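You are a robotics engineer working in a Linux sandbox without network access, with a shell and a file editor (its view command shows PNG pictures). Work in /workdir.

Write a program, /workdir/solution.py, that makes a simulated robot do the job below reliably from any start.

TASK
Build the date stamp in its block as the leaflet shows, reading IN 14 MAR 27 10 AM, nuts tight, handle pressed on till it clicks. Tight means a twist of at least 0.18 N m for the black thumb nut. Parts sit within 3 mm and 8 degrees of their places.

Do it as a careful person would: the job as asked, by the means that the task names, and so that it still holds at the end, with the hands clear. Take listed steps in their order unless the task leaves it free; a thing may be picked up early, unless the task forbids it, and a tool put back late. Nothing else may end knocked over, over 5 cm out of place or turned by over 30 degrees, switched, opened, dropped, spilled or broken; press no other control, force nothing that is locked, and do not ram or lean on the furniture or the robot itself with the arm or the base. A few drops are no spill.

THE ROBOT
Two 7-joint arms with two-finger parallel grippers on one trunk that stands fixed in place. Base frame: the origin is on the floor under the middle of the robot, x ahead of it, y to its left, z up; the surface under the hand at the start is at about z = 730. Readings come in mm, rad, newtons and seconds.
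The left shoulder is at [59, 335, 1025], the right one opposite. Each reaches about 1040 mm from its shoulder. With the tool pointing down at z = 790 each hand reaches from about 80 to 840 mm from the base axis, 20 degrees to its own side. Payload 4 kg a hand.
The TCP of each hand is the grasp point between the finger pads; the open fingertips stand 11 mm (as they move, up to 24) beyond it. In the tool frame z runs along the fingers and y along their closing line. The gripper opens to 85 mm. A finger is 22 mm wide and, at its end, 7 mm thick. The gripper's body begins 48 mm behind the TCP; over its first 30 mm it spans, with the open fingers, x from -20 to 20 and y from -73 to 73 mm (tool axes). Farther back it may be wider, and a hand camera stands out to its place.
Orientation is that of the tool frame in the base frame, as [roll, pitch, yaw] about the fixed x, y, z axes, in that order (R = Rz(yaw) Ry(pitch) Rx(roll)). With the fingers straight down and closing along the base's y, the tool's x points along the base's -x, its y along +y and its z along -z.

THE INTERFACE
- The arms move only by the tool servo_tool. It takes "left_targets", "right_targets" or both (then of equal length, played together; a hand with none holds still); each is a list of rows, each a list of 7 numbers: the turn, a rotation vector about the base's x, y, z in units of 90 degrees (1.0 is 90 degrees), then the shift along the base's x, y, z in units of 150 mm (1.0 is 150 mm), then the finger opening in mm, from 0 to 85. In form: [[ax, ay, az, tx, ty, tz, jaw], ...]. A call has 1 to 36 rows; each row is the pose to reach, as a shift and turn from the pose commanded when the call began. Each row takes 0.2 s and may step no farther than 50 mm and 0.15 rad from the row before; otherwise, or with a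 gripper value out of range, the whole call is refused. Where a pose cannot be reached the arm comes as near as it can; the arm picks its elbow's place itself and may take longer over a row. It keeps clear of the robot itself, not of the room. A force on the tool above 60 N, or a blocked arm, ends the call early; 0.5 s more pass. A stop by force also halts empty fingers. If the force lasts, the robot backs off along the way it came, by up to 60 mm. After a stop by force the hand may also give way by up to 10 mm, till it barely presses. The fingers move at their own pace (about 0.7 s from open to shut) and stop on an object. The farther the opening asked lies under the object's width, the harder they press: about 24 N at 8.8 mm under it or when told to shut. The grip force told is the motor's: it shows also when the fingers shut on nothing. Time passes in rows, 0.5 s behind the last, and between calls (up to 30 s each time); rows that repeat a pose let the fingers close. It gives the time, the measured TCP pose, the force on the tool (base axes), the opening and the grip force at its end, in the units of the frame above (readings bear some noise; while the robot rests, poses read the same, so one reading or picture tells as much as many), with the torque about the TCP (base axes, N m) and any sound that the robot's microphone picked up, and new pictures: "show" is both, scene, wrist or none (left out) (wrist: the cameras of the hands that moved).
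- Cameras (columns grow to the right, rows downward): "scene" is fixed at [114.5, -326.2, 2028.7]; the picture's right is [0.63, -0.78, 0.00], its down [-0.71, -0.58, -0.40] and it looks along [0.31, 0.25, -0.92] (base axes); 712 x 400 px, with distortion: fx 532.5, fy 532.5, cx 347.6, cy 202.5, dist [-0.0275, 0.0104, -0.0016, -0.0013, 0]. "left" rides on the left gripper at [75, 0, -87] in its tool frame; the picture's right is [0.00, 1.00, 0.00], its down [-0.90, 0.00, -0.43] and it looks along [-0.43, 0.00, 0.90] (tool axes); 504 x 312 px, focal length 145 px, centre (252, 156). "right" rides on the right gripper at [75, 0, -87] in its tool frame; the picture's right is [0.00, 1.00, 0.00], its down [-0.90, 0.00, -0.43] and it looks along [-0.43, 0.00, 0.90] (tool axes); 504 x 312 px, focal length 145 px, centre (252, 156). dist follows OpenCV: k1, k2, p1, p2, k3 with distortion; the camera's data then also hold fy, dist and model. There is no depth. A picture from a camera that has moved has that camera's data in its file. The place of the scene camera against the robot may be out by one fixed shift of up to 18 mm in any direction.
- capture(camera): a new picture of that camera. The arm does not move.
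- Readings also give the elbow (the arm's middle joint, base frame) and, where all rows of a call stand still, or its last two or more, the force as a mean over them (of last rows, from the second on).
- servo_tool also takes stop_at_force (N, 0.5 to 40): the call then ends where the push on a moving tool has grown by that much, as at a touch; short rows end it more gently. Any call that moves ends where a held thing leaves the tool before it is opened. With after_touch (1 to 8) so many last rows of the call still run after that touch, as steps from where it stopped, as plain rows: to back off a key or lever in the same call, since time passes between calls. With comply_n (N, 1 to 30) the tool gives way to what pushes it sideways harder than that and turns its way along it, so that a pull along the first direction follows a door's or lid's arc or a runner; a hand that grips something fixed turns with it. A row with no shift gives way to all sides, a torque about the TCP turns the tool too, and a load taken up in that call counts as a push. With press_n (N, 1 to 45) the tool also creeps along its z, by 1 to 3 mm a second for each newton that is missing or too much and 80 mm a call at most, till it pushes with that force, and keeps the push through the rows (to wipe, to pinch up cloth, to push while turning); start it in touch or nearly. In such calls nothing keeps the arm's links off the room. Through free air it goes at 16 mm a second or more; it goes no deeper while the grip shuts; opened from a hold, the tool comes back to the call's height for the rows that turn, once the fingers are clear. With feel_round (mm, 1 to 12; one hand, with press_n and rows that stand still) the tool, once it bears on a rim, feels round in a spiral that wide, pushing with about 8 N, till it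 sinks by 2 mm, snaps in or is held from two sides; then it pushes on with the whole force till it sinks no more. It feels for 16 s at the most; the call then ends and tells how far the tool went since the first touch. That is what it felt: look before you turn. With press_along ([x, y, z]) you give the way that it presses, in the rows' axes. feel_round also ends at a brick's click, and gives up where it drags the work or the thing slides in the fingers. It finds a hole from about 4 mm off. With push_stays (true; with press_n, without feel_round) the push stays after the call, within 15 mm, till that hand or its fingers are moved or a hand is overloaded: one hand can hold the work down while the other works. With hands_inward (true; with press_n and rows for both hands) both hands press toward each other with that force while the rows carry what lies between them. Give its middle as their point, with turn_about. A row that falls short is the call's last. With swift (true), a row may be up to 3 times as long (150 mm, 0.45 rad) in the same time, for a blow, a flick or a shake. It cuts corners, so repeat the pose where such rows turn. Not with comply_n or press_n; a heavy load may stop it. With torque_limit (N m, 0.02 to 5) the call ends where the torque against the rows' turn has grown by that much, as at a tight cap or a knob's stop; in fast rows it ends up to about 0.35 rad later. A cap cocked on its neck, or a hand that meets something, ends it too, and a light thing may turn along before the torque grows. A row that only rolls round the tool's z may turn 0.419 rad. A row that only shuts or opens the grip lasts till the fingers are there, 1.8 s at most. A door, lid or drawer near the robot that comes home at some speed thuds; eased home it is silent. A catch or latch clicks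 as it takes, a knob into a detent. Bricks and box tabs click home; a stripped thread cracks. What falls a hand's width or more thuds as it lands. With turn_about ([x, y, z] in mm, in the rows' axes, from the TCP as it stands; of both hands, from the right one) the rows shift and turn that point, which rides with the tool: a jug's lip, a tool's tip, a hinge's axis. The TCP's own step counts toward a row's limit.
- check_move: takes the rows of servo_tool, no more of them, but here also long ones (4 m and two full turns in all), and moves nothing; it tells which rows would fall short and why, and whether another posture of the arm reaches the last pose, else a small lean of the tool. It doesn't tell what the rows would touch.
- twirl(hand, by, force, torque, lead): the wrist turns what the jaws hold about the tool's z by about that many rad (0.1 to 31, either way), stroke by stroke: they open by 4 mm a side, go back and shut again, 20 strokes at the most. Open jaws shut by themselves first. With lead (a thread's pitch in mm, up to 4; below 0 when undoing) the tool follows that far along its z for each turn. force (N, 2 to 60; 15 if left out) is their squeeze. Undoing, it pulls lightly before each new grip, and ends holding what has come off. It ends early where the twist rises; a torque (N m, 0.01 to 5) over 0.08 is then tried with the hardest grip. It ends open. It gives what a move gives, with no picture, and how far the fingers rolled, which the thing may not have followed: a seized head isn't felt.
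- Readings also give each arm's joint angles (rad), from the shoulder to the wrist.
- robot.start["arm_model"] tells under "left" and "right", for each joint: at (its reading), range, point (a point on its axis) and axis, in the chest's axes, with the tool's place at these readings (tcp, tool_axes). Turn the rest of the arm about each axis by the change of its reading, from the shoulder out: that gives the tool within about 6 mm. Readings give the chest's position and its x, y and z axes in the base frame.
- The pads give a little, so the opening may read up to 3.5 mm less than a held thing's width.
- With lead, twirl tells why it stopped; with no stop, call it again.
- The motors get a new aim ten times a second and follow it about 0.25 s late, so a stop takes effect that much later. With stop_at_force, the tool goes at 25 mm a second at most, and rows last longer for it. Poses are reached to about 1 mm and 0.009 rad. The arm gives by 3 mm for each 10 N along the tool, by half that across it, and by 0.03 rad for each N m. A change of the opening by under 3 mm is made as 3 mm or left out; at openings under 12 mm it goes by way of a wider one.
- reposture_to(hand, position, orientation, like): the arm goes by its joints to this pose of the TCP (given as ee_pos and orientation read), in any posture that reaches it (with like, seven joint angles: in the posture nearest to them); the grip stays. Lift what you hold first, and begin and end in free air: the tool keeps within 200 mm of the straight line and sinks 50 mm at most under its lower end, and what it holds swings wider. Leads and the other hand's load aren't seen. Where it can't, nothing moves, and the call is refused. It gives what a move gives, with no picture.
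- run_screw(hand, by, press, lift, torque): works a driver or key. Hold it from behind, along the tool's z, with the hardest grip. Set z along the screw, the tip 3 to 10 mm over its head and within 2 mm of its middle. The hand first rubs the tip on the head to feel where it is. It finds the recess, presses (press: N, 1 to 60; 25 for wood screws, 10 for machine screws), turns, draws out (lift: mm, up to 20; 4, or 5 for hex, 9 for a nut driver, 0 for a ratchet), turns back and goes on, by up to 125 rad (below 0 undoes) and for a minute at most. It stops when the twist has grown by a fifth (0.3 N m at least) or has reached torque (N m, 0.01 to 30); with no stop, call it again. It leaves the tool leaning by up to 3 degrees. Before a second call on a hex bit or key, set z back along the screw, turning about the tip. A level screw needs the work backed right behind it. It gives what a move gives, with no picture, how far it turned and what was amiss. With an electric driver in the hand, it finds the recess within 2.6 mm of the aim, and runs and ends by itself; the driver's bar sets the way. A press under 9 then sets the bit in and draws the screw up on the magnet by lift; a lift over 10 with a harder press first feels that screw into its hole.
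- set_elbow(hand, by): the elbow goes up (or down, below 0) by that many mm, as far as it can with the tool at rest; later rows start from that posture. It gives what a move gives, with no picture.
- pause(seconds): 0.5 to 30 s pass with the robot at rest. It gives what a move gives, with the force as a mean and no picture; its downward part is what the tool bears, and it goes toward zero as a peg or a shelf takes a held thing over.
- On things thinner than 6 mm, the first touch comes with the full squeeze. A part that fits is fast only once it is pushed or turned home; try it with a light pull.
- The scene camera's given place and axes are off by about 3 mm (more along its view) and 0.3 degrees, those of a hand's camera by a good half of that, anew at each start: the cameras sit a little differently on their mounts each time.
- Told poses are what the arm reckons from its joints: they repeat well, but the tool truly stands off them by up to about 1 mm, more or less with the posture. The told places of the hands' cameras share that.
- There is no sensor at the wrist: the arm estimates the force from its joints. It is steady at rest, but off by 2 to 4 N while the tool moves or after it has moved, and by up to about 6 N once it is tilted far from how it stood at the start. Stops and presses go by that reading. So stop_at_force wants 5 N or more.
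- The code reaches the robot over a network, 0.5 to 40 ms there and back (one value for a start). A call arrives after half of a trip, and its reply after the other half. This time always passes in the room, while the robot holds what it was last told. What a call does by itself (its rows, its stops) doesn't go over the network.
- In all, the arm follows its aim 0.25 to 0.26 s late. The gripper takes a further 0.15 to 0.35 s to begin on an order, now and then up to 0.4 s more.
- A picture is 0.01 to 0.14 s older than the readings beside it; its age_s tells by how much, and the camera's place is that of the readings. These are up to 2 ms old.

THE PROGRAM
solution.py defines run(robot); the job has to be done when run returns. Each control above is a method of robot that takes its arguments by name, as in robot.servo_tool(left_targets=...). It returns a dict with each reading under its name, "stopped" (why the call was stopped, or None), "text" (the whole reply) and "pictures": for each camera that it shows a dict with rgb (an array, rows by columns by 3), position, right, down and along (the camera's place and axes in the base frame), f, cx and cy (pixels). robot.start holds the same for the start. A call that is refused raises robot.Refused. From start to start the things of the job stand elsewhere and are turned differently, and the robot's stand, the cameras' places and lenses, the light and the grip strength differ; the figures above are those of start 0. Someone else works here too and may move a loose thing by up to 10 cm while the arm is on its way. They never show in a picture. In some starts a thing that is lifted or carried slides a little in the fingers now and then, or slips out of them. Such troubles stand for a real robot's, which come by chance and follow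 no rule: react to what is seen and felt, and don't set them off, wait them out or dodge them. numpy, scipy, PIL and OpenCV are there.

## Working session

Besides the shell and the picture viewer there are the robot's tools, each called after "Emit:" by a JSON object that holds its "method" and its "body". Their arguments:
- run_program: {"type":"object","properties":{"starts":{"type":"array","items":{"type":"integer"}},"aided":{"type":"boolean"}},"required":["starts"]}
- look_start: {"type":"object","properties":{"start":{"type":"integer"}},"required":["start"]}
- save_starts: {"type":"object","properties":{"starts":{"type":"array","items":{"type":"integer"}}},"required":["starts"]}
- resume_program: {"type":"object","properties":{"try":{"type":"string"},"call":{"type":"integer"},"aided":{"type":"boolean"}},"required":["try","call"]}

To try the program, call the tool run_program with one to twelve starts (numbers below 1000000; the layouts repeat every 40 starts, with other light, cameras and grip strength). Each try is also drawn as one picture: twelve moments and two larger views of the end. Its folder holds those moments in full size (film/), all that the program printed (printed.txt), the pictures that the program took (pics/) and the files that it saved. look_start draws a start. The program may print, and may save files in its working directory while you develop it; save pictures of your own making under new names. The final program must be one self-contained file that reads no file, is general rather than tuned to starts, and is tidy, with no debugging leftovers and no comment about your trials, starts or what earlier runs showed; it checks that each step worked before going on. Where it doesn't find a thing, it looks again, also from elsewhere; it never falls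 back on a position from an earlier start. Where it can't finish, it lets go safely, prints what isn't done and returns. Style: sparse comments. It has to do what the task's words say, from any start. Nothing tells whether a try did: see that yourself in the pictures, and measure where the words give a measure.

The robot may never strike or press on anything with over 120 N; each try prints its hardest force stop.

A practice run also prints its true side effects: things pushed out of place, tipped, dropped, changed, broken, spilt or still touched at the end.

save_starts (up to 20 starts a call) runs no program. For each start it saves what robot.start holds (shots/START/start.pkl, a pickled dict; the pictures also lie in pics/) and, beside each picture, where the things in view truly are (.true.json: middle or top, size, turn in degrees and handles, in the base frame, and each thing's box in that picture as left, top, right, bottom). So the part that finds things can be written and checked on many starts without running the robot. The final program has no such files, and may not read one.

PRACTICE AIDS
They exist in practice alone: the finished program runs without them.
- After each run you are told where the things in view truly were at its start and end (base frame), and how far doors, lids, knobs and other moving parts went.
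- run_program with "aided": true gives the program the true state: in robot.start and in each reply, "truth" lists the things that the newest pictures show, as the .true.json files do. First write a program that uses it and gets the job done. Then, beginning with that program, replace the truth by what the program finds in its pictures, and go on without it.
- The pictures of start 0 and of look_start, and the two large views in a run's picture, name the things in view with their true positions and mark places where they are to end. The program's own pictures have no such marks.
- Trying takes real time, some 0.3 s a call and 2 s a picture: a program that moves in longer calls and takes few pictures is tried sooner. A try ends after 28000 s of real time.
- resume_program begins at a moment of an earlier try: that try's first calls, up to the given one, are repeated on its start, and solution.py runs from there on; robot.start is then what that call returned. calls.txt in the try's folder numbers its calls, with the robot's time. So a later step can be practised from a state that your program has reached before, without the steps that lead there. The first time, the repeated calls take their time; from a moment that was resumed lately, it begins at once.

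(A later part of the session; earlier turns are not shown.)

```bash
cd /workdir; cat src/a_math.py src/b_shapes.py src/c_view.py
```

```text
"""Builds the date stamp: head, six slugs, clamp bar, two nuts, handle. Units: mm, degrees, N."""
import contextlib
import copy
import functools
import itertools
from dataclasses import dataclass, replace

import cv2
import numpy as np
from scipy.spatial.transform import Rotation

TABLE = 730.0
AXES = X, Y, Z = np.eye(3)


class Failed(Exception):
    """A step that did not work out."""


class Moved(Failed):
    """The block is no longer where it was."""


class Slipped(Failed):
    """The held thing has left the fingers."""


class GiveUp(Exception):
    """The job cannot be finished."""


def unit(v):
    return v / max(np.linalg.norm(v), 1e-9)


def spin(axis, degrees):
    x, y, z = axis
    k = np.array([[0, -z, y], [z, 0, -x], [-y, x, 0]])
    a = np.radians(degrees)
    return np.eye(3) + np.sin(a) * k + (1 - np.cos(a)) * k @ k


def turned(rotvec):
    return cv2.Rodrigues(np.asarray(rotvec, float))[0]


def rotvec(R):
    return Rotation.from_matrix(R).as_rotvec()


def angle(a, b):
    return np.degrees(np.arccos(np.clip(unit(a) @ unit(b), -1, 1)))


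def heading(v):
    return np.degrees(np.arctan2(v[1], v[0]))


def flat(v):
    return np.array([v[0], v[1], 0.0])


def aligning(a, b):
    """The smallest turn that brings direction a onto b."""
    axis = np.cross(a, b)
    return spin(unit(axis) if np.linalg.norm(axis) > 1e-6 else X, angle(a, b))


class Pose:
    def __init__(self, p=(0, 0, 0), R=np.eye(3)):
        self.p, self.R = np.array(p, float), np.array(R, float)

    def __matmul__(self, other):
        return Pose(self.p + self.R @ other.p, self.R @ other.R)

    def __call__(self, points):
        return np.asarray(points, float) @ self.R.T + self.p

    def inv(self):
        return Pose(-self.R.T @ self.p, self.R.T)

    def shifted(self, d):
        return Pose(self.p + d, self.R)

    def at_height(self, z):
        return Pose([self.p[0], self.p[1], z], self.R)

    def upright(self):
        """This tool pose with the fingers swung straight down."""
        return Pose(self.p, aligning(self.R[:, 2], -Z) @ self.R)

    def nudged(self, step):
        """Shifted by step[:3] and turned about its own origin by step[3:], in base axes."""
        return Pose(self.p + step[:3], turned(step[3:6]) @ self.R)


def tool_down(yaw, lean=0.0):
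    """Fingers down, the camera behind them as seen along yaw; a positive lean lowers the camera."""
    return spin(Z, yaw) @ spin(Y, -lean) @ np.diag([-1.0, 1.0, -1.0])



# ---------------------------------------------------------------- models of the things

class Shape:
    """Edge samples for fitting, boxes for hiding and surface points for keeping clear."""

    def __init__(self, name, colour=None, spacing=2.5):
        self.name, self.colour, self.spacing, self.slug = name, colour, spacing, name.endswith("slug")
        self.edges, self.boxes, self.skin, self.hollows = np.zeros((0, 13)), [], np.zeros((0, 3)), []

    def edge(self, a, b, face, other, sharp=True, trim=1.0):
        a, b = np.array(a, float), np.array(b, float)
        length = np.linalg.norm(b - a)
        count = max(1, round((length - 2 * trim) / self.spacing))
        along = trim + (np.arange(count) + 0.5) / count * (length - 2 * trim)
        rows = [np.r_[a + unit(b - a) * s, unit(b - a), face, other, sharp] for s in along]
        self.edges = np.vstack([self.edges, rows])
        return self

    def box(self, low, high, outlined=True):
        low, high = np.array(low, float), np.array(high, float)
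        self.boxes.append((low, high))
        self.skin = np.vstack([self.skin, box_skin(low, high, 2.0)])
        for k in range(3 if outlined else 0):
            i, j = (k + 1) % 3, (k + 2) % 3
            for si, sj in itertools.product((-1, 1), repeat=2):
                a = np.where((si * AXES[i] + sj * AXES[j]) > 0, high, low)
                self.edge(a, np.where(AXES[k] > 0, high, a), si * AXES[i], sj * AXES[j])
        return self

    def outline(self, corners):
        """A line on a top or bottom face, such as the rim of a hole."""
        face = Z * np.sign(corners[0][2])
        for a, b in zip(corners, np.roll(corners, -1, axis=0)):
            self.edge(a, b, face, face, trim=1.0 if np.linalg.norm(np.subtract(a, b)) > 8 else 0.0)
        return self

    def window(self, x0, x1, y0, y1, z):
        return self.outline([(x0, y0, z), (x1, y0, z), (x1, y1, z), (x0, y1, z)])

    def pocket(self, x0, x1, y0, y1, floor, z):
        self.hollows.append((np.array([x0, y0, floor]), np.array([x1, y1, z])))
        return self.window(x0, x1, y0, y1, z)

    def hole(self, x, radius, z):
        return self.outline([(x + radius * np.cos(a), radius * np.sin(a), z) for a in np.arange(8) * np.pi / 4])

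    def lathe(self, profile, x=0.0, sides=24):
        """A round body from its (radius, z) profile, bottom to top."""
        profile = np.array(profile, float)
        slopes = [(0, -1)] + [unit(np.array([dz, -dr])) for dr, dz in np.diff(profile, axis=0)] + [(0, 1)]
        for k in range(sides):
            here, mid, before, after = (spin(Z, (k + d) * 360 / sides) @ X for d in (0, 0.5, -0.5, 1))
            for i, (r, z) in enumerate(profile):
                below, above = (n[0] * mid + n[1] * Z for n in slopes[i:i + 2])
                self.edge(x * X + r * here + z * Z, x * X + r * after + z * Z, below, above, below @ above < 0.5, 0)
                if i + 1 < len(profile):
                    (r1, z1), n = profile[i + 1], slopes[i + 1]
                    self.edge(x * X + r * here + z * Z, x * X + r1 * here + z1 * Z,
                              above, n[0] * before + n[1] * Z, False, 0)
        heights = np.linspace(profile[0, 1], profile[-1, 1], int(np.ptp(profile[:, 1]) / 2) + 1)
        for z in heights:
            r = np.interp(z, profile[:, 1], profile[:, 0])
            for radius in np.arange(r, 0, -2.0) if z in heights[[0, -1]] else [r]:
                a = np.linspace(0, 2 * np.pi, int(3 * radius) + 4)
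                ring = np.c_[x + radius * np.cos(a), radius * np.sin(a), np.full(len(a), z)]
                self.skin = np.vstack([self.skin, ring])
        r = 0.8 * profile[:, 0].min()
        self.boxes.append((np.array([x - r, -r, profile[0, 1]]), np.array([x + r, r, profile[-1, 1]])))
        return self


def box_skin(low, high, step):
    ticks = [np.linspace(a, b, int(np.ceil((b - a) / step)) + 1) for a, b in zip(low, high)]
    faces = [np.meshgrid(*[t[[0, -1]] if i == k else t for i, t in enumerate(ticks)]) for k in range(3)]
    return np.vstack([np.stack(face, -1).reshape(-1, 3) for face in faces])


@dataclass(eq=False)
class Thing:
    shape: Shape
    pose: Pose
    score: float = 0.0
    level: bool = False
    favour: float = 0.0

    @property
    def upright(self):
        return self.level and self.pose.R[2, 2] > 0.99

    def contains(self, points):
        """Which of the points lie well inside the main body."""
        local, (low, high) = self.pose.inv()(points), self.shape.boxes[0]
        inside = ((local > low + 1) & (local < high - 1)).all(-1)
        for low, high in self.shape.hollows:
            inside &= ~((local > low - 1) & (local < high + 1)).all(-1)
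        return inside


@dataclass
class Slot:
    colour: str
    text: str
    other_text: str
    width: float
    x: float


SLOTS = [Slot("red", "IN", "", 12, -44.9), Slot("white", "14", "15", 14, -28.7),
         Slot("yellow", "MAR", "MAY", 20, -8.6), Slot("blue", "27", "", 14, 11.6),
         Slot("green", "10", "11", 12, 27.7), Slot("orange", "AM", "PM", 14, 43.9)]
STUDS = (-61.5, 61.5)

# Origins lie in the middle of the main body; z is up in the finished stamp, -y is the label side.
SLUGS = {s.colour: Shape(f"{s.colour} slug", s.colour, 2.0)
         .box((-s.width / 2, -8, -12), (s.width / 2, 8, 15))
         .box((1.5 - s.width / 2, -6.5, -15), (s.width / 2 - 1.5, 6.5, -12), False) for s in SLOTS}
BLOCK = (Shape("block", "slate", 5).box((-92, -52, -10), (92, 52, 10))
         .pocket(-71, 71, -18, 18, 4, 10).window(-76, 76, -47.5, -29, 10))
HEAD = Shape("head", "brass", 3).box((-70, -17, -8), (70, 17, 8))
BAR = Shape("clamp bar", "steel", 3).box((-70, -12, -4), (70, 12, 4)).box((-3, -3, 4), (3, 3, 16), False)
for slot in SLOTS:
    HEAD.pocket(slot.x - slot.width / 2 - 0.55, slot.x + slot.width / 2 + 0.55, -8.6, 8.6, -8, 8)
for stud in STUDS:
    HEAD.box((stud - 3, -3, 8), (stud + 3, 3, 42), False)
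    BAR.hole(stud, 3.3, 4)
NUT = Shape("nut", "black").lathe([(13, -6), (13, 6)]).hole(0, 3.2, 6).hole(0, 3.2, -6)
HANDLE = Shape("handle", "wood", 4).lathe(
    [(12.5, -34), (12.5, -18), (10.5, -12), (9.5, -2), (12, 6), (16.5, 14), (17, 24), (14, 31), (8, 35)])
CASE = (Shape("type case", "brown", 8).box((-100, -65, -4), (100, 65, 4))
        .box((-88, 18, 4), (88, 46, 15), False).box((-88, -46, 4), (88, -18, 15), False))
TRAY = (Shape("board", "brown", 8).box((-100, -95, -4), (100, 95, 4))
        .box((31, -15, 4), (39, 85, 12)).box((-39, -15, 4), (-31, 85, 12)))
LEAFLET = Shape("leaflet").box((-240, 0, 0), (240, 4, 310), False)
LEAFLET.boxes = [(np.array([-240, -8, -10]), np.array([240, 120, 310]))]

LENS = Pose([75, 0, -87.8], [[0, -0.9026, -0.4305], [1, 0, 0], [0, -0.4305, 0.9026]])
FINGER_LINES = [((8.2, 44.5, 10.3), (8.2, 48, 10.3)), ((6, 42.6, 10.2), (-8, 42.6, 10.2)),
                ((-10.8, 42.6, 7), (-10.8, 42.6, -23)), ((7.1, 55.7, -1), (7.1, 55.7, -18))]
FINGERS = Shape("open fingers", spacing=1.0)
for ends, side in itertools.product(FINGER_LINES, (1, -1)):
    a, b = np.array(ends) * [1, side, 1] - LENS.p
    FINGERS.edge(a, b, -unit(a), -unit(a), trim=0)


def fingertip(opening):
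    """How far the fingertips stand beyond the TCP."""
    return np.sqrt(57.15 ** 2 - ((opening - 12.5) / 2) ** 2) - 33.05


def hand_boxes(shut, opened):
    """The space that the hand takes between two openings; the two pads come first."""
    tip, back, inner, outer = fingertip(shut), fingertip(opened), shut / 2, opened / 2
    finger = [((-11, inner, back - 37), (11, outer + 7, tip)),
              ((-11, outer, back - 37), (11, outer + 11, back - 12)),
              ((-14, inner + 2, back - 60), (14, outer + 20, back - 30)),
              ((-20, 0.75 * inner, -80), (20, max(outer + 31, 62), back - 52))]
    boxes = []
    for (x0, y0, z0), (x1, y1, z1) in finger:
        boxes += [((x0, y0, z0), (x1, y1, z1)), ((x0, -y1, z0), (x1, -y0, z1))]
    return [(np.array(low, float), np.array(high, float)) for low, high in boxes]


@functools.cache
def hand_skin(shut, opened):
    """Surface points of the pads, and of the rest of the hand with camera and wrist."""
    boxes = hand_boxes(shut, opened)
    bulk = [((-38, -40, -160), (38, 40, -78)), ((30, -23, -125), (96, 23, -78)), ((-48, -48, -300), (48, 48, -160))]
    return (np.vstack([box_skin(*box, 4.0) for box in boxes[:4]]),
            np.vstack([box_skin(*box, 9.0) for box in boxes[4:] + bulk]))


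# ---------------------------------------------------------------- pictures

# Ranges of log(red / green), log(blue / green) and log brightness, all against the table's colour.
COLOURS = {
    "table": (-0.06, 0.045, -0.07, 0.05, -0.9, 0.4), "slate": (-0.01, 0.10, 0.06, 0.20, -1.1, 0.1),
    "brown": (0.14, 0.34, -0.15, 0.05, -1.3, 0.0), "black": (-0.03, 0.15, 0.0, 0.22, -3.5, -0.4),
    "steel": (0.02, 0.17, 0.0, 0.18, -0.65, 1.5), "brass": (0.12, 1.1, -5, -0.42, -2.2, 1.5),
    "wood": (0.38, 0.8, -0.55, -0.13, -1.0, 0.7), "red": (0.5, 2.0, -0.22, 0.25, -1.0, 1.0),
    "white": (0.06, 0.17, -0.03, 0.09, -1.2, 1.5), "yellow": (0.12, 0.39, -3, -0.42, -1.2, 1.2),
    "blue": (-0.8, -0.07, 0.2, 1.0, -1.2, 1.2), "green": (-1.0, -0.14, -0.7, -0.1, -1.5, 0.8),
    "orange": (0.41, 1.0, -3, -0.42, -1.1, 1.2), "rubber": (0.45, 1.1, -0.4, 0.3, -3.5, -0.4)}


def sample(image, uv):
    grid = uv.reshape(-1, 2).astype(np.float32)
    grid = np.pad(grid, ((0, 1024 - len(grid) % 1024), (0, 0))).reshape(-1, 1024, 2)
    values = cv2.remap(image, grid, None, cv2.INTER_LINEAR, borderMode=cv2.BORDER_REPLICATE)
    return values.reshape(-1, *image.shape[2:])[:uv.size // 2].reshape(uv.shape[:-1] + image.shape[2:])


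def behind(boxes, eye, points):
    """Which of the points the boxes hide from the eye."""
    low, high = (np.array(corners)[:, None] for corners in zip(*boxes))
    ray = points - eye + 1e-9
    t0, t1 = (low + 0.3 - eye) / ray, (high - 0.3 - eye) / ray
    enter, leave = np.minimum(t0, t1).max(2), np.maximum(t0, t1).min(2)
    return ((enter < leave) & (enter < 0.995) & (leave > 0)).any(0)


class View:
    def __init__(self, picture, tool, lens, opening, table_tint=None):
        self.rgb = picture["rgb"].astype(np.float32)
        self.f, self.centre = picture["f"], np.array([picture["cx"], picture["cy"]]) - 0.5
        self.tool, self.camera, self.opening = tool, tool @ lens, opening
        logs = np.log(cv2.GaussianBlur(self.rgb, (0, 0), 0.6) + 1)
        tones = np.dstack([logs[..., 0] - logs[..., 1], logs[..., 2] - logs[..., 1], logs.max(2)])
        seen = tones[:175:2, 60:-60:2].reshape(-1, 3)
        seen = seen[seen[:, 2] > 3.5]
        if table_tint is None:
            counts, a, b = np.histogram2d(seen[:, 0], seen[:, 1], 25, [(-0.35, 0.15), (-0.35, 0.15)])
            i, j = np.unravel_index(cv2.GaussianBlur(counts, (0, 0), 0.8).argmax(), counts.shape)
            table_tint = np.array([a[i], b[j]]) + 0.01
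        near = np.abs(seen[:, :2] - table_tint).max(1) < 0.045
        bare = seen[near] if near.sum() > 150 else np.c_[np.tile(table_tint, (len(seen), 1)), seen[:, 2] + 0.3]
        self.table_tint = np.median(bare[:, :2], axis=0)
        self.tones = tones - np.r_[self.table_tint, np.percentile(bare[:, 2], 70)].astype(np.float32)
        self.masks = {}
        self.clear = np.ones(self.rgb.shape[:2], np.float32)
        self.clear[[0, 1, -2, -1]] = self.clear[:, [0, 1, -2, -1]] = self.clear[246:] = 0
        for low, high in hand_boxes(opening - 2, opening + 2):
            corners = self.project(tool(list(itertools.product(*zip(low - X, high + X)))))
            cv2.fillConvexPoly(self.clear, cv2.convexHull(corners.round().astype(np.int32)), 0)

    def mask(self, colour):
        if colour not in self.masks:
            low, high = np.reshape(COLOURS[colour], (3, 2)).T
            inside = ((self.tones > low) & (self.tones < high)).all(2).astype(np.float32)
            if colour == "wood":
                inside = np.maximum(inside, self.mask("brass"))
            if colour in SLUGS:
                inside = cv2.medianBlur(inside, 3)
                inside = cv2.morphologyEx(inside, cv2.MORPH_CLOSE, cv2.getStructuringElement(cv2.MORPH_ELLIPSE, (7, 7)))
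            self.masks[colour] = inside
        return self.masks[colour]

    def project(self, points):
        local = (points - self.camera.p) @ self.camera.R
        return self.centre + self.f * local[..., :2] / np.maximum(local[..., 2:], 5)

    def sees(self, points, things=(), held=False):
        uv = self.project(points)
        if held:
            inverse = self.tool.inv()
            seen = ~behind(hand_boxes(self.opening, self.opening), inverse(self.camera.p), inverse(points))
            seen &= (np.abs(uv - self.centre) < self.centre - 4).all(1) & (uv[:, 1] < 246)
        else:
            seen = sample(self.clear, uv) > 0.99
        for thing in things:
            inverse = thing.pose.inv()
            seen &= ~behind(thing.shape.boxes, inverse(self.camera.p), inverse(points))
        return seen

    def edges(self, thing, reach, others=(), held=False):
        """For the model's visible edges: pixels to the edge found, strength, Jacobian, colour fit."""
        shape, pose = thing.shape, thing.pose
        eye = pose.inv()(self.camera.p) - shape.edges[:, :3]
        eye /= np.linalg.norm(eye, axis=1, keepdims=True)
        facing = np.c_[(shape.edges[:, 6:9] * eye).sum(1), (shape.edges[:, 9:12] * eye).sum(1)]
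        rim = (facing[:, 0] > 0) != (facing[:, 1] > 0)
        keep = np.flatnonzero(rim | ((facing.min(1) > 0.25) & (shape.edges[:, 12] > 0)))
        if shape is not FINGERS:
            keep = keep[self.sees(pose(shape.edges[keep, :3]), [thing, *others], held)]
        rows, rim = shape.edges[keep], rim[keep]
        points = pose(rows[:, :3])
        uv = self.project(points)
        along = self.project(points + 0.5 * rows[:, 3:6] @ pose.R.T) - uv
        scale = np.linalg.norm(along, axis=1) + 1e-9
        along /= scale[:, None]
        normal = along[:, ::-1] * [1, -1]
        outward = self.project(points + 0.5 * (rows[:, 6:9] + rows[:, 9:12]) @ pose.R.T) - uv
        normal *= np.where((outward * normal).sum(1) < 0, -1, 1)[:, None]

        steps = np.arange(-reach - 1.25, reach + 1.3, 0.5)
        line = uv[:, None] + steps[:, None] * normal[:, None]
        profile = sum(sample(self.rgb, line + k * along[:, None]) for k in (-1, 0, 1)) / 3
        contrast = np.linalg.norm(profile[:, 3:] - profile[:, :-3], axis=2)
        line, steps = line[:, 3:] - 0.75 * normal[:, None], steps[3:] - 0.75
        merit = contrast / (profile[:, 1:-2].mean(2) + 40) * np.exp(-(steps / (reach + 0.5)) ** 2)
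        fit = np.zeros(len(rows))
        if shape.colour:
            inner, outer = (sample(self.mask(shape.colour), line + k * normal[:, None]) for k in (-1.5, 1.5))
            merit *= np.where(rim[:, None], 0.25 + inner * (1 - outer), 1)
            fit = (inner - outer)[:, len(steps) // 2]
        peaks = (contrast[:, 1:-1] >= contrast[:, :-2]) & (contrast[:, 1:-1] >= contrast[:, 2:])
        best, index = (merit[:, 1:-1] * peaks).argmax(1) + 1, np.arange(len(rows))
        before, at, after = (contrast[index, best + k] for k in (-1, 0, 1))
        offset = steps[best] + 0.25 * np.clip((after - before) / (2 * at - before - after + 1e-6), -1, 1)
        strength = np.clip(at / (profile[index, best + 1].mean(1) + 40) / 0.2, 0, 1) * peaks[index, best - 1]

        local = (points - self.camera.p) @ self.camera.R
        pull = np.c_[normal, -(normal * local[:, :2]).sum(1) / local[:, 2]] * self.f / local[:, 2:]
        pull = pull @ self.camera.R.T
        jacobian = np.c_[pull, np.cross(points - pose.p, pull)]
        return offset, strength * np.minimum(1, 2 * scale * shape.spacing), jacobian, fit[rim]


FREE, ON_TABLE = (20, 20, 20, 30, 30, 30), (20, 20, 0.001, 0.001, 0.001, 30)


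def fit_edges(shape, pose, views, leeway=FREE, reaches=(4, 3, 2, 2, 1.5, 1.5), others=(), held=False, axes=AXES):
    """Moves a model onto its edges in the views; leeway is in mm and degrees, along the axes."""
    thing, moved = Thing(shape, pose), np.zeros(6)
    spread = np.kron(np.eye(2), axes) * np.r_[leeway[:3], np.radians(leeway[3:])]
    for reach in reaches:
        found = [view.edges(thing, reach, others, held) for view in views]
        offset, strength, jacobian, colour_fit = (np.concatenate(column) for column in zip(*found))
        if len(offset) < 12:
            return Thing(shape, thing.pose)
        jacobian, step = jacobian @ spread, np.zeros(6)
        for width in (reach, reach / 2, reach / 3):
            weight = strength / (1 + ((offset - jacobian @ step) / width) ** 2) ** 2
            step = np.linalg.solve(jacobian.T * weight @ jacobian + np.eye(6), jacobian.T * weight @ offset - moved)
        moved += step
        thing.pose = thing.pose.nudged(spread @ step)
    support = np.mean(strength * np.exp(-((offset - jacobian @ step) / 0.7) ** 2))
    thing.score = (support + colour_fit.mean()) / 2 if shape.colour and len(colour_fit) else support
    return thing


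def calibrated_lens(views):
    """The camera's true seat on the hand, from where the open fingers show."""
    views = [copy.copy(view) for view in views]
    for view in views:
        view.camera = LENS
    fingers = fit_edges(FINGERS, Pose(LENS.p), views, (2, 2, 2, 0.2, 0.2, 0.2), (5, 4, 3, 2, 1.5, 1.5))
    return Pose(LENS.p) @ fingers.pose.inv() @ LENS
```

```bash
cd /workdir; cat src/d_find.py src/e_arm.py
```

```text
# ---------------------------------------------------------------- finding things

LYING = [spin(Y, 90), spin(Y, 90) @ spin(Z, 90)]


def evidence(views, colour, low, high, heights, step):
    """A grid, and for each of its points the share of the views that show the colour there."""
    grid = np.stack(np.meshgrid(np.arange(low[0], high[0], step), np.arange(low[1], high[1], step),
                                heights, indexing="ij"), -1).astype(np.float32)
    votes, seen = np.zeros((2, *grid.shape[:3]), np.float32)
    for view in views:
        columns = np.linalg.norm(grid[:, :, 0, :2] - view.camera.p[:2], axis=2) < 1.3 * (view.camera.p[2] - TABLE)
        found = sample(np.dstack([view.clear, view.clear * view.mask(colour)]), view.project(grid[columns]))
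        seen[columns] += found[..., 0]
        votes[columns] += found[..., 1]
    return grid, votes / np.maximum(seen, 1.6)


def footprint_match(plan, size, yaw, step):
    """How well a turned rectangle, full inside and empty around, fits at each cell of a plan."""
    half = np.array(size) / 2
    n = int((np.linalg.norm(half) + 8) / step) + 1
    cells = np.stack(np.meshgrid(*[np.arange(-n, n + 1) * step] * 2, indexing="ij"), -1)
    out = (np.abs(cells @ spin(Z, yaw)[:2, :2]) - half).max(2)
    inside, ring = np.clip(0.5 - out / step, 0, 1), (out > 3) & (out < 9)
    kernel = inside / inside.sum() - 0.7 * ring / ring.sum()
    return cv2.filter2D(plan, -1, kernel.astype(np.float32), borderType=cv2.BORDER_CONSTANT)


def rests(shape):
    """Ways of resting on a level surface: the turn, the footprint and the origin's height."""
    low, high = shape.boxes[0]
    if shape is HANDLE:
        return [(LYING[0], (66, 28), 15), (AXES, (31, 31), 34)]
    if shape is NUT:
        return [(AXES, (23, 23), 6)]
    if shape.slug:
        return [(AXES, (high - low)[:2], 15)] + [(R, (27, abs(R @ (high - low))[1]), abs(R @ high)[2]) for R in LYING]
    return [(AXES, (high - low)[:2], high[2])]


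def guesses(shape, views, low, high, count, others, tall):
    """For the likeliest places of a shape: poses at rest on a surface, and free poses."""
    ways, big = rests(shape), shape in (CASE, TRAY, BLOCK)
    step = 4.0 if big else 2.5 if shape in (HEAD, BAR, HANDLE) or high[1] - low[1] > 400 else 1.5
    top = 72 if tall else 60 if shape is HANDLE else 38
    heights = TABLE + (np.array([2.0 * ways[0][2]]) if big else np.arange(4, top, 3.0))
    grid, share = evidence(views, shape.colour, low, high, heights, step)
    for other in others:
        if other.shape in (LEAFLET, HEAD):
            share[other.contains(grid)] = 0
        if other.shape is BLOCK and not big:
            share[other.contains(grid[:, :, 0] * [1, 1, 0] + other.pose.p * Z)] *= 0.75
    solid = share if big else np.clip((share - 0.4) / 0.5, 0, 1)
    tries = [(way, yaw) for way in ways
             for yaw in np.arange(0, 180, 5 if max(way[1]) > 100 else 15 if way[1][0] != way[1][1] else 180)]
    matches = np.array([footprint_match(solid.max(2), way[1], yaw, step) for way, yaw in tries])
    best = matches.max(0)
    for _ in range(count):
        i, j = np.unravel_index(best.argmax(), best.shape)
        if best[i, j] < 0.2:
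            return
        centre, level, free = grid[i, j, 0].astype(float), [], []
        distance = np.linalg.norm(grid[:, :, 0] - centre, axis=2)
        (_, size, _), yaw = tries[matches[:, i, j].argmax()]
        covered = (np.abs((grid[:, :, 0] - centre) @ spin(Z, yaw))[..., :2] < np.array(size) / 2).all(2)
        best[covered | (distance < max(20, min(ways[0][1])))] = 0
        for way in ways:
            R, size, lift = way
            yaw = max((matches[k, i, j], yaw) for k, (tried, yaw) in enumerate(tries) if tried is way)[1]
            if big:
                level += [Pose(centre, spin(Z, yaw + 90 * k)).at_height(TABLE + lift) for k in range(4) if shape is TRAY or k % 2 == 0]
                continue
            local = (grid - centre) @ spin(Z, yaw)
            within = (np.abs(local[..., :2]) < np.array(size) / 2).all(3)
            slope, z = np.polyfit(local[within, 0], grid[within, 2], 1, w=solid[within] + 1e-6)
            pitch = np.degrees(np.arctan(slope)) if size[0] > 60 else 0
            turns = (0, 180) if shape in (HEAD, HANDLE) else (0,)
            free += [Pose(centre, spin(Z, yaw) @ spin(Y, -pitch) @ spin(Z, turn) @ R).at_height(z) for turn in turns]
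            for surface in (TABLE, TABLE + 8) if size[0] < 60 else ():
                weight = solid[..., np.abs(heights - surface - 1.4 * lift).argmin()] * (distance < 26) + 1e-6 * within[..., 0]
                spot = np.average(grid[:, :, 0].reshape(-1, 3), 0, weight.ravel())
                turns = (0, 45, 90, 135) if R is AXES and size[0] != size[1] else (0,)
                level += [Pose(spot, spin(Z, yaw + turn) @ R).at_height(surface + lift) for turn in turns]
        yield level, free


def leaning(shape, pose):
    """Other starting poses for a thing that may lean on something."""
    def about(axis, angles):
        return [Pose(pose.p, spin(axis, a) @ pose.R) for a in angles]

    if shape is NUT:
        return [p for a in range(0, 360, 60) for p in about(spin(Z, a) @ X, (30, 65))]
    if shape.slug:
        return [p for axis in pose.R.T if abs(axis[2]) < 0.7 for p in about(axis, (-55, -25, 25, 55))]
    along = pose.R[:, 2 if shape is HANDLE else 0]
    return about(along, (-20, 20)) + about(unit(np.cross(along, Z) + 1e-6), (-12, 12)) + [
        pose.shifted(d) for d in (8 * along, -8 * along, 6 * Z, -6 * Z)]


def tone_at(thing, views, points, image):
    """The mean of a picture-derived image over those points of a thing that can be seen."""
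    world = thing.pose(points)
    values = np.concatenate([sample(image(view), view.project(world))[view.sees(world, [thing])] for view in views])
    return values.mean() if len(values) else 0.0


def flipped(thing):
    turn = Pose(3 * Z, spin(X, 180)) if thing.shape.slug else Pose(R=spin(X if thing.shape is NUT else Z, 180))
    return replace(thing, pose=thing.pose @ turn)


def patchiness(slug, view):
    """How far a picture is from showing each face of a slug in one tone, and its foot in that of rubber."""
    middle = slug.pose([0, 0, 1.5])
    reach = int(26 * view.f / np.linalg.norm(middle - view.camera.p))
    uv = view.project(middle) + np.mgrid[-reach:reach:0.7, -reach:reach:0.7].reshape(2, -1).T
    uv = uv[sample(view.clear, uv) > 0.99]
    camera = slug.pose.inv() @ view.camera
    rays = np.c_[(uv - view.centre) / view.f, np.ones(len(uv))] @ camera.R.T + 1e-9
    body, foot = slug.shape.boxes
    faces, nearest = np.full(len(uv), -1), np.full(len(uv), np.inf)
    for k, (low, high) in enumerate([(body[0] - [2, 2, 6], body[1] + [2, 2, 6]), body, foot]):
        t0, t1 = (low - camera.p) / rays, (high - camera.p) / rays
        enter = np.minimum(t0, t1)
        hit = enter.max(1) < np.minimum(nearest, np.maximum(t0, t1).min(1))
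        faces[hit] = 3 * k + enter[hit].argmax(1) if k else 0
        nearest[hit] = enter[hit].max(1) if k else np.inf
    tones, total = sample(view.tones, uv), 0.0
    for face in set(faces) - {-1}:
        tone = np.median(tones[faces == face], axis=0)
        if face >= 6:
            tone = np.clip(tone, *np.reshape(COLOURS["rubber"], (3, 2)).T)
        total += np.minimum(np.linalg.norm(tones[faces == face] - tone, axis=1), 0.6).sum()
    return total / max(1, (faces >= 0).sum())


def marks(thing, views):
    """Higher where the thing's one-sided features show as this pose has them."""
    def light(view):
        return view.tones[..., 2]

    if thing.shape is BLOCK:
        return tone_at(thing, views, box_skin((-70, -46, 10), (70, -31, 10), 5), light)
    if thing.shape is HEAD:
        walls = [((a.x + a.width / 2 + b.x - b.width / 2) / 2, y, 8) for a, b in zip(SLOTS, SLOTS[1:]) for y in range(-6, 7)]
        return tone_at(thing, views, np.array(walls), light)
    if thing.shape.slug:
        return merit(thing) - 8 * np.mean([patchiness(thing, view) for view in views])
    return thing.pose.R[2, 2] if thing.shape is NUT else 0.0


def overlap(thing, other):
    return other.contains(thing.pose(thing.shape.skin[::3])).mean()


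def refine(shape, pose, views, level, others=(), reaches=(5, 4, 3, 2, 1.5)):
    thing = fit_edges(shape, pose, views, ON_TABLE if level else FREE, reaches, others)
    thing.level = level
    thing.score -= 2 * max([0] + [overlap(thing, other) - 0.04 for other in others])
    return thing


def levelled(thing):
    """The nearest pose in which the thing would rest flat on something, or None."""
    axes = [0, 1, 2] if thing.shape.slug else [2]
    up = max((s * thing.pose.R[:, k] for k in axes for s in (1, -1)), key=lambda axis: axis[2])
    if angle(up, Z) > 14:
        return None
    pose = Pose(thing.pose.p, aligning(up, Z) @ thing.pose.R)
    gaps = np.array([0, 8, 14, 16, 20]) + TABLE - pose(thing.shape.skin)[:, 2].min()
    return pose.shifted(gaps[np.abs(gaps).argmin()] * Z) if np.abs(gaps).min() < 3.5 else None


def merit(thing):
    sunk = TABLE - thing.pose(thing.shape.skin)[:, 2].min()
    return thing.score + 0.05 * thing.level - 0.03 * max(0, sunk - 1.5)


def find(shape, views, low, high, count=1, others=(), tall=False, hints=()):
    """The things of a shape that the views show between two corners of the table, best first."""
    things = []
    count += 3 if shape.colour in ("white", "steel") else 1
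    hinted = [([], [hint.pose]) for hint in hints if shape not in (CASE, TRAY, BLOCK)]
    for level, free in [*guesses(shape, views, low, high, count, others, tall), *hinted]:
        spot = (level + free)[0].p
        near = sorted(views, key=lambda v: np.linalg.norm(v.camera.p - spot) + 500 * (not v.sees(spot[None]).any()))[:4]
        fits = [refine(shape, pose, near, True, others) for pose in level]
        if free:
            free += [thing.pose for thing in sorted(fits, key=merit)[-2:]]
            fits += [refine(shape, pose, near, False, others) for pose in free]
            best = max(fits, key=merit)
            if 0.3 < merit(best) and (best.score < 0.7 or not best.level):
                fits += [refine(shape, pose, near, False, others) for pose in leaning(shape, best.pose)]
        best = max(fits, key=merit)
        ways = []
        for way in (best, flipped(best)):
            fits = [refine(shape, way.pose, near, not free, others, (3, 2, 1.5, 1.5))]
            if free and levelled(fits[0]):
                rest = levelled(fits[0])
                for z in (rest.p[2], np.clip(fits[0].pose.p[2], rest.p[2] - 1.5, rest.p[2] + 1.5)):
                    fits.append(refine(shape, rest.at_height(z), near, True, others, (3, 2, 1.5, 1.5)))
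            ways.append(max(fits, key=merit))
        things.append(max(ways, key=lambda thing: marks(thing, near)))
    kept = []
    for thing in sorted(things, key=merit, reverse=True):
        if thing.pose.p[2] < TABLE + 100 and all(np.linalg.norm(thing.pose.p - other.pose.p) > 12 for other in kept):
            kept.append(thing)
    return kept


# Strokes as x y pairs, in tenths of the letter height.
GLYPHS = {"0": "3 0 1 1 0 5 1 9 3 10 5 9 6 5 5 1 3 0", "1": "0 8 3 10 3 0|0 0 6.5 0",
          "2": "0 8 1 10 5 10 6 7 0 1 0 0 6 0", "4": "5 0 5 10 0 3 7 3", "5": "6 10 1 10 0 5 3 6 6 5 6 1 3 0 0 1",
          "7": "0 10 6 10 3 4 2 0", "A": "0 0 5 10 10 0|2 3 8 3", "I": "0 0 0 10|1 0 1 10",
          "M": "1 0 1 10 5.5 1 10 10 10 0", "N": "1 0 1 10 8 0 8 10", "P": "1 0 1 10 7 10 8 7 7 4 1 4",
          "R": "1 0 1 10 7 10 8 7 6 5 1 5|5 5 9 0", "Y": "0 10 4 4 8 10|4 4 4 0"}


def lettering(text, width, fill):
    """The text as it stands on a slug of this width, at 5 pixels a millimetre."""
    strokes, x = [], 0.0
    for letter in text:
        lines = [np.array(line.split(), float).reshape(-1, 2) for line in GLYPHS[letter].split("|")]
        strokes += [line + [x, 0] for line in lines]
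        x += np.vstack(lines)[:, 0].max() + 2.4
    scale = 5 * min(0.6, fill * width / (x - 2.4))
    image = np.zeros((46, int(5 * width) - 12), np.float32)
    for line in strokes:
        pixels = (line - [(x - 2.4) / 2, 5]) * [scale, -scale] + (np.array(image.shape[::-1]) - 1) / 2
        cv2.polylines(image, [(pixels * 16).astype(np.int32)], False, 1, 3, shift=4)
    return cv2.GaussianBlur(image, (0, 0), 3)


def legibility(thing, views, text):
    """How well the text shows on a slug's top and front, if the slug stands as posed."""
    width = 2 * thing.shape.boxes[0][1][0]
    patterns = [lettering(text, width, fill) * (1 if thing.shape.colour == "red" else -1) for fill in (0.66, 0.71)]
    rows, columns = np.array(patterns[0].shape) + 8
    a, b = np.meshgrid((np.arange(columns) - (columns - 1) / 2) / 5, ((rows - 1) / 2 - np.arange(rows)) / 5)
    score = 0.0
    for face, normal, weight in ((np.dstack([a, b, 0 * a + 15]), Z, 1), (np.dstack([a, 0 * a - 8, b + 9]), -Y, 0.5)):
        points, matches = thing.pose(face), []
        for view in views:
            squarely = angle(view.camera.p - points.mean((0, 1)), thing.pose.R @ normal) < 68
            if squarely and view.sees(points[::9, ::9].reshape(-1, 3)).all():
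                patch = np.log(sample(view.rgb[..., 1], view.project(points)) + 10)
                match = max(cv2.matchTemplate(patch, pattern, cv2.TM_CCOEFF_NORMED).max() for pattern in patterns)
                matches.append(match * min(1, patch.std() / 0.04))
        score += weight * (np.mean(sorted(matches)[-2:]) if matches else 0.4)
    return score


def read_slug(thing, views, slot):
    """The slug turned so that its text is upright, how sure that is, and how much it favours the wanted text."""
    ways = [thing, replace(thing, pose=thing.pose @ Pose(R=spin(Z, 180)))]
    scores = np.array([[legibility(way, views, text) for way in ways] for text in (slot.text, slot.other_text or slot.text)])
    k = scores.max(0).argmax()
    return ways[k], np.ptp(scores.max(0)), scores[0, k] - scores[1, k]


def find_leaflet(views):
    """The leaflet as a slab that leans back from its lower edge."""
    grid, share = evidence(views, "white", (680, -750), (1000, 600), [TABLE + 2], 4.0)
    paper = cv2.morphologyEx((share[..., 0] > 0.55).astype(np.uint8), cv2.MORPH_CLOSE, np.ones((5, 5)))
    paper = cv2.morphologyEx(paper, cv2.MORPH_OPEN, np.ones((9, 5)))
    columns = np.flatnonzero(paper.sum(0) > 7)
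    if len(columns) < 30:
        return []
    front = grid[paper[:, columns].argmax(0), columns, 0].astype(float)
    lines = [(a, unit(b - a)) for a, b in zip(front, front[25:])]
    near = max((np.abs(np.cross(front - a, along)[:, 2]) < 5 for a, along in lines), key=np.sum)
    slope = np.polyfit(front[near, 1], front[near, 0], 1)[0]
    middle = (front[near][0] + front[near][-1]) / 2
    pose = Pose(middle, spin(Z, heading([-slope, -1])) @ spin(X, -32)).at_height(TABLE)
    return [Thing(LEAFLET, pose, 1.0)]



# ---------------------------------------------------------------- arms

WRIST = 309.5
FOLDED, REACH = 275.0, 727.0


def between(a, b, laps=0, step=40.0):
    """Poses from a to b, rolling about the tool's axis the short way plus so many laps."""
    swing = rotvec(aligning(a.R[:, 2], b.R[:, 2]))
    roll = heading((turned(swing) @ a.R).T @ b.R[:, 0]) + 360 * laps
    length, tilt = np.linalg.norm(b.p - a.p), np.degrees(np.linalg.norm(swing))
    turn = 18.0 if length + tilt < 0.01 else 8.0
    n = int(max(1, np.ceil(length / step), np.ceil(np.hypot(roll, tilt) / turn)))
    return [Pose(a.p + (b.p - a.p) * t, turned(swing * t) @ a.R @ spin(Z, roll * t)) for t in np.arange(1, n + 1) / n]


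class Arm:
    def __init__(self, robot, name):
        self.robot, self.name = robot, name
        self.side = 1 if name == "left" else -1
        model = robot.start["arm_model"][name]
        chest = Pose(robot.start["chest position"], np.transpose(robot.start["chest axes"]))
        self.zero = np.array(model["at"])
        self.limits = np.degrees(model["range"])
        self.points = chest(model["point"])
        self.axes = np.array([unit(chest.R @ a) for a in model["axis"]])
        self.tool = chest @ Pose(model["tcp"], np.transpose(model["tool_axes"]))
        self.shoulder = self.points[1]
        self.sounds = ""
        self.read(robot.start)
        self.aim = self.pose
        self.jaw = min(85.0, self.width)
        self.lens, self.table_tint, self.held = LENS, None, None

    def read(self, reply):
        def get(key):
            return np.array(reply[f"{self.name}_{key}"], float)
        self.reply = reply
        self.sounds += str(reply.get("heard") or "")
        self.pose = Pose(get("ee_pos"), Rotation.from_euler("xyz", get("orientation")).as_matrix())
        self.force, self.joints, self.elbow = get("contact_force"), get("joint angles"), get("elbow")
        self.width, self.squeeze = float(get("grip_width")), float(get("finger_force"))
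        return reply

    def order(self, control, **args):
        try:
            return self.read(getattr(self.robot, control)(**args))
        except self.robot.Refused as refusal:
            raise Failed(f"the {self.name} arm refused ({refusal})") from None

    def call(self, control, **args):
        """Runs one of the robot's own routines, which leave the aim where the tool is."""
        self.order(control, hand=self.name, **args)
        self.aim = self.pose
        return self.reply

    def spare_reach(self, pose):
        return REACH - np.linalg.norm(pose.p - WRIST * pose.R[:, 2] - self.shoulder)

    def within_reach(self, pose):
        out = pose.p - WRIST * pose.R[:, 2] - self.shoulder
        radius = np.hypot(*out[:2])
        wanted = np.clip(radius, np.sqrt(max(0, FOLDED ** 2 - out[2] ** 2)), np.sqrt(REACH ** 2 - out[2] ** 2))
        return pose.shifted((wanted - radius) * unit(flat(out)))

    def forward(self, joints):
        R, shift, points, axes = np.eye(3), np.zeros(3), [], []
        for axis, point, change in zip(self.axes, self.points, np.degrees(joints - self.zero)):
            points.append(R @ point + shift)
            axes.append(R @ axis)
            R = R @ spin(axis, change)
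            shift = points[-1] - R @ point
        return Pose(shift, R) @ self.tool, np.array(points), np.array(axes)

    def solve(self, joints, goal, rounds=4, tolerance=0.2):
        """The nearest joints for a pose, as the servo finds them; with the miss in mm and the free direction."""
        for _ in range(rounds):
            now, points, axes = self.forward(joints)
            jacobian = np.vstack([np.cross(axes, now.p - points).T / 1000, axes.T])
            error = np.r_[(goal.p - now.p) / 1000, rotvec(goal.R @ now.R.T)]
            step = jacobian.T @ np.linalg.solve(jacobian @ jacobian.T + 1e-4 * np.eye(6), error)
            joints = joints + step * min(1, 0.3 / (np.abs(step).max() + 1e-9))
            if np.abs(step).max() < tolerance:
                break
        return joints, 1000 * np.linalg.norm(error[:3]), jacobian

    def room(self, joints):
        """Degrees to the nearest joint limit, or to where the wrist would flip over."""
        q = np.degrees(joints)
        return min((q - self.limits[:, 0]).min(), (self.limits[:, 1] - q).min(), q[5] - 10)

    def sag(self, joints):
        """How far the elbow has swung from its highest place, in degrees."""
        points = self.forward(joints)[1]
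        line = points[5] - self.shoulder
        return angle(np.cross(line, points[3] - self.shoulder), np.cross(line, Z))

    def raised(self, joints):
        """The joints with the elbow as high as the limits leave room for, if that is worth the move."""
        best, sag = joints, self.sag(joints)
        first, goal = sag, self.forward(joints)[0]
        while first > 38 and sag > 8:
            free = 0.25 * np.linalg.svd(self.solve(best, goal, 1)[2])[2][-1]
            trial = self.solve(min(best + free, best - free, key=self.sag), goal, 1)[0]
            if self.sag(trial) > sag - 1 or self.room(trial) < min(18, self.room(best)):
                break
            best, sag = trial, self.sag(trial)
        return best if first - sag > 15 else None

    def trace(self, joints, poses):
        """Foresees the joints along a path; gives the last ones and the least room to a limit."""
        room = 180.0
        for goal in poses:
            joints = self.solve(joints, goal)[0]
            room = min(room, self.room(joints))
            if room < -25:
                return joints, room
            higher = self.raised(joints)
            joints = joints if higher is None else higher
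        joints, miss, _ = self.solve(joints, poses[-1], 6, 0.01)
        return joints, (room if miss < 4 else -90.0)

    def route(self, goals, start=None, joints=None):
        """Poses through the goals, each turn taken the way round that the wrist allows."""
        start = start or self.aim
        joints = self.joints if joints is None else joints
        poses, least = [], 180.0
        for goal in goals:
            options = []
            for laps in (0, 1, -1):
                leg = [self.within_reach(pose) for pose in between(start, goal, laps)]
                if laps and len(leg) > 44:
                    continue
                end, room = self.trace(joints, leg)
                options.append((room, leg, end))
                if room > 5:
                    break
            room, leg, joints = max(options, key=lambda option: option[0])
            poses, least, start = poses + leg, min(least, room), goal
        return poses, joints, least

    def passable(self, room):
        return room > min(3, self.room(self.joints) - 2)

    def can_visit(self, goals, margin=3):
        if any(np.linalg.norm(self.within_reach(goal).p - goal.p) > 0.01 for goal in goals):
            return False
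        _, joints, room = self.route(goals)
        return self.passable(room) and self.room(joints) > margin

    def play(self, poses, jaw=None, **options):
        """Sends poses as rows; gives why the robot stopped early, or None."""
        self.jaw = self.jaw if jaw is None else float(np.clip(jaw, 0, 85))
        poses = list(poses)
        while poses:
            rows = []
            while poses and len(rows) < 36:
                turn = rotvec(poses[0].R @ self.aim.R.T)
                if rows and np.linalg.norm(turn) > 2.7:
                    break
                last = poses.pop(0)
                rows.append([float(v) for v in (*turn / (np.pi / 2), *(last.p - self.aim.p) / 150, self.jaw)])
            self.order("servo_tool", **{f"{self.name}_targets": rows}, **options)
            astray = np.linalg.norm(self.pose.p - last.p) > 4 or np.linalg.norm(rotvec(self.pose.R @ last.R.T)) > 0.04
            stopped = self.reply["stopped"] or ("fell short" if astray and "press_n" not in options else None)
            self.aim = self.pose if stopped or "press_n" in options else last
            if self.held and self.width < 6:
                raise Slipped(f"the {self.held.shape.name} slipped out of the fingers")
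            if stopped:
                return stopped
        return None

    def move(self, poses, jaw=None):
        """Follows a route, raising the elbow wherever turning has swung it low."""
        while poses:
            joints = self.joints
            for count, pose in enumerate(poses, 1):
                joints = self.solve(joints, pose)[0]
                if self.raised(joints) is not None:
                    break
            stopped, poses = self.play(poses[:count], jaw), poses[count:]
            if stopped:
                raise Failed(f"the {self.name} arm did not arrive ({stopped})")
            higher = self.raised(self.joints)
            if higher is not None:
                aim = self.aim
                self.call("set_elbow", by=float(self.forward(higher)[1][3, 2] - self.forward(self.joints)[1][3, 2]))
                note("elbow", aim.inv() @ self.pose, np.degrees(higher), np.degrees(self.joints), self.reply["text"])
                poses = poses or [aim]

    def lower(self, goal, step):
        """Goes down to the goal or to a touch; gives how far above the goal the tool is."""
        for _ in range(3):
            before = self.pose.p[2]
            stopped = self.line(goal, step, stop_at_force=6)
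            if not stopped or before - self.pose.p[2] < 1 or self.pose.p[2] - goal.p[2] < 3.5:
                break
        return self.pose.p[2] - goal.p[2]

    def line(self, goal, step=40.0, jaw=None, **options):
        return self.play(between(self.aim, goal, step=step), jaw, **options)

    def withdraw(self, way):
        """Backs away into free air; after a push the first stretch only takes the load off."""
        goal = self.within_reach(self.pose.shifted(way))
        for _ in range(4):
            if not self.line(goal):
                break
        self.aim = self.pose

    def grip(self, jaw):
        self.play([self.aim], jaw)

    def settle(self, goal, tolerance=0.3):
        """Trims the aim until the measured pose is over the goal."""
        for _ in range(4):
            miss = flat(goal.p - self.pose.p)
            if np.linalg.norm(miss) < tolerance:
                return
            self.play([self.aim.shifted(0.7 * miss)])

    def picture(self):
        self.play([self.aim], show="wrist")
        view = View(self.reply["pictures"][self.name], self.pose, self.lens, self.width, self.table_tint)
        self.table_tint = view.table_tint if self.table_tint is None else self.table_tint
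        return view
```

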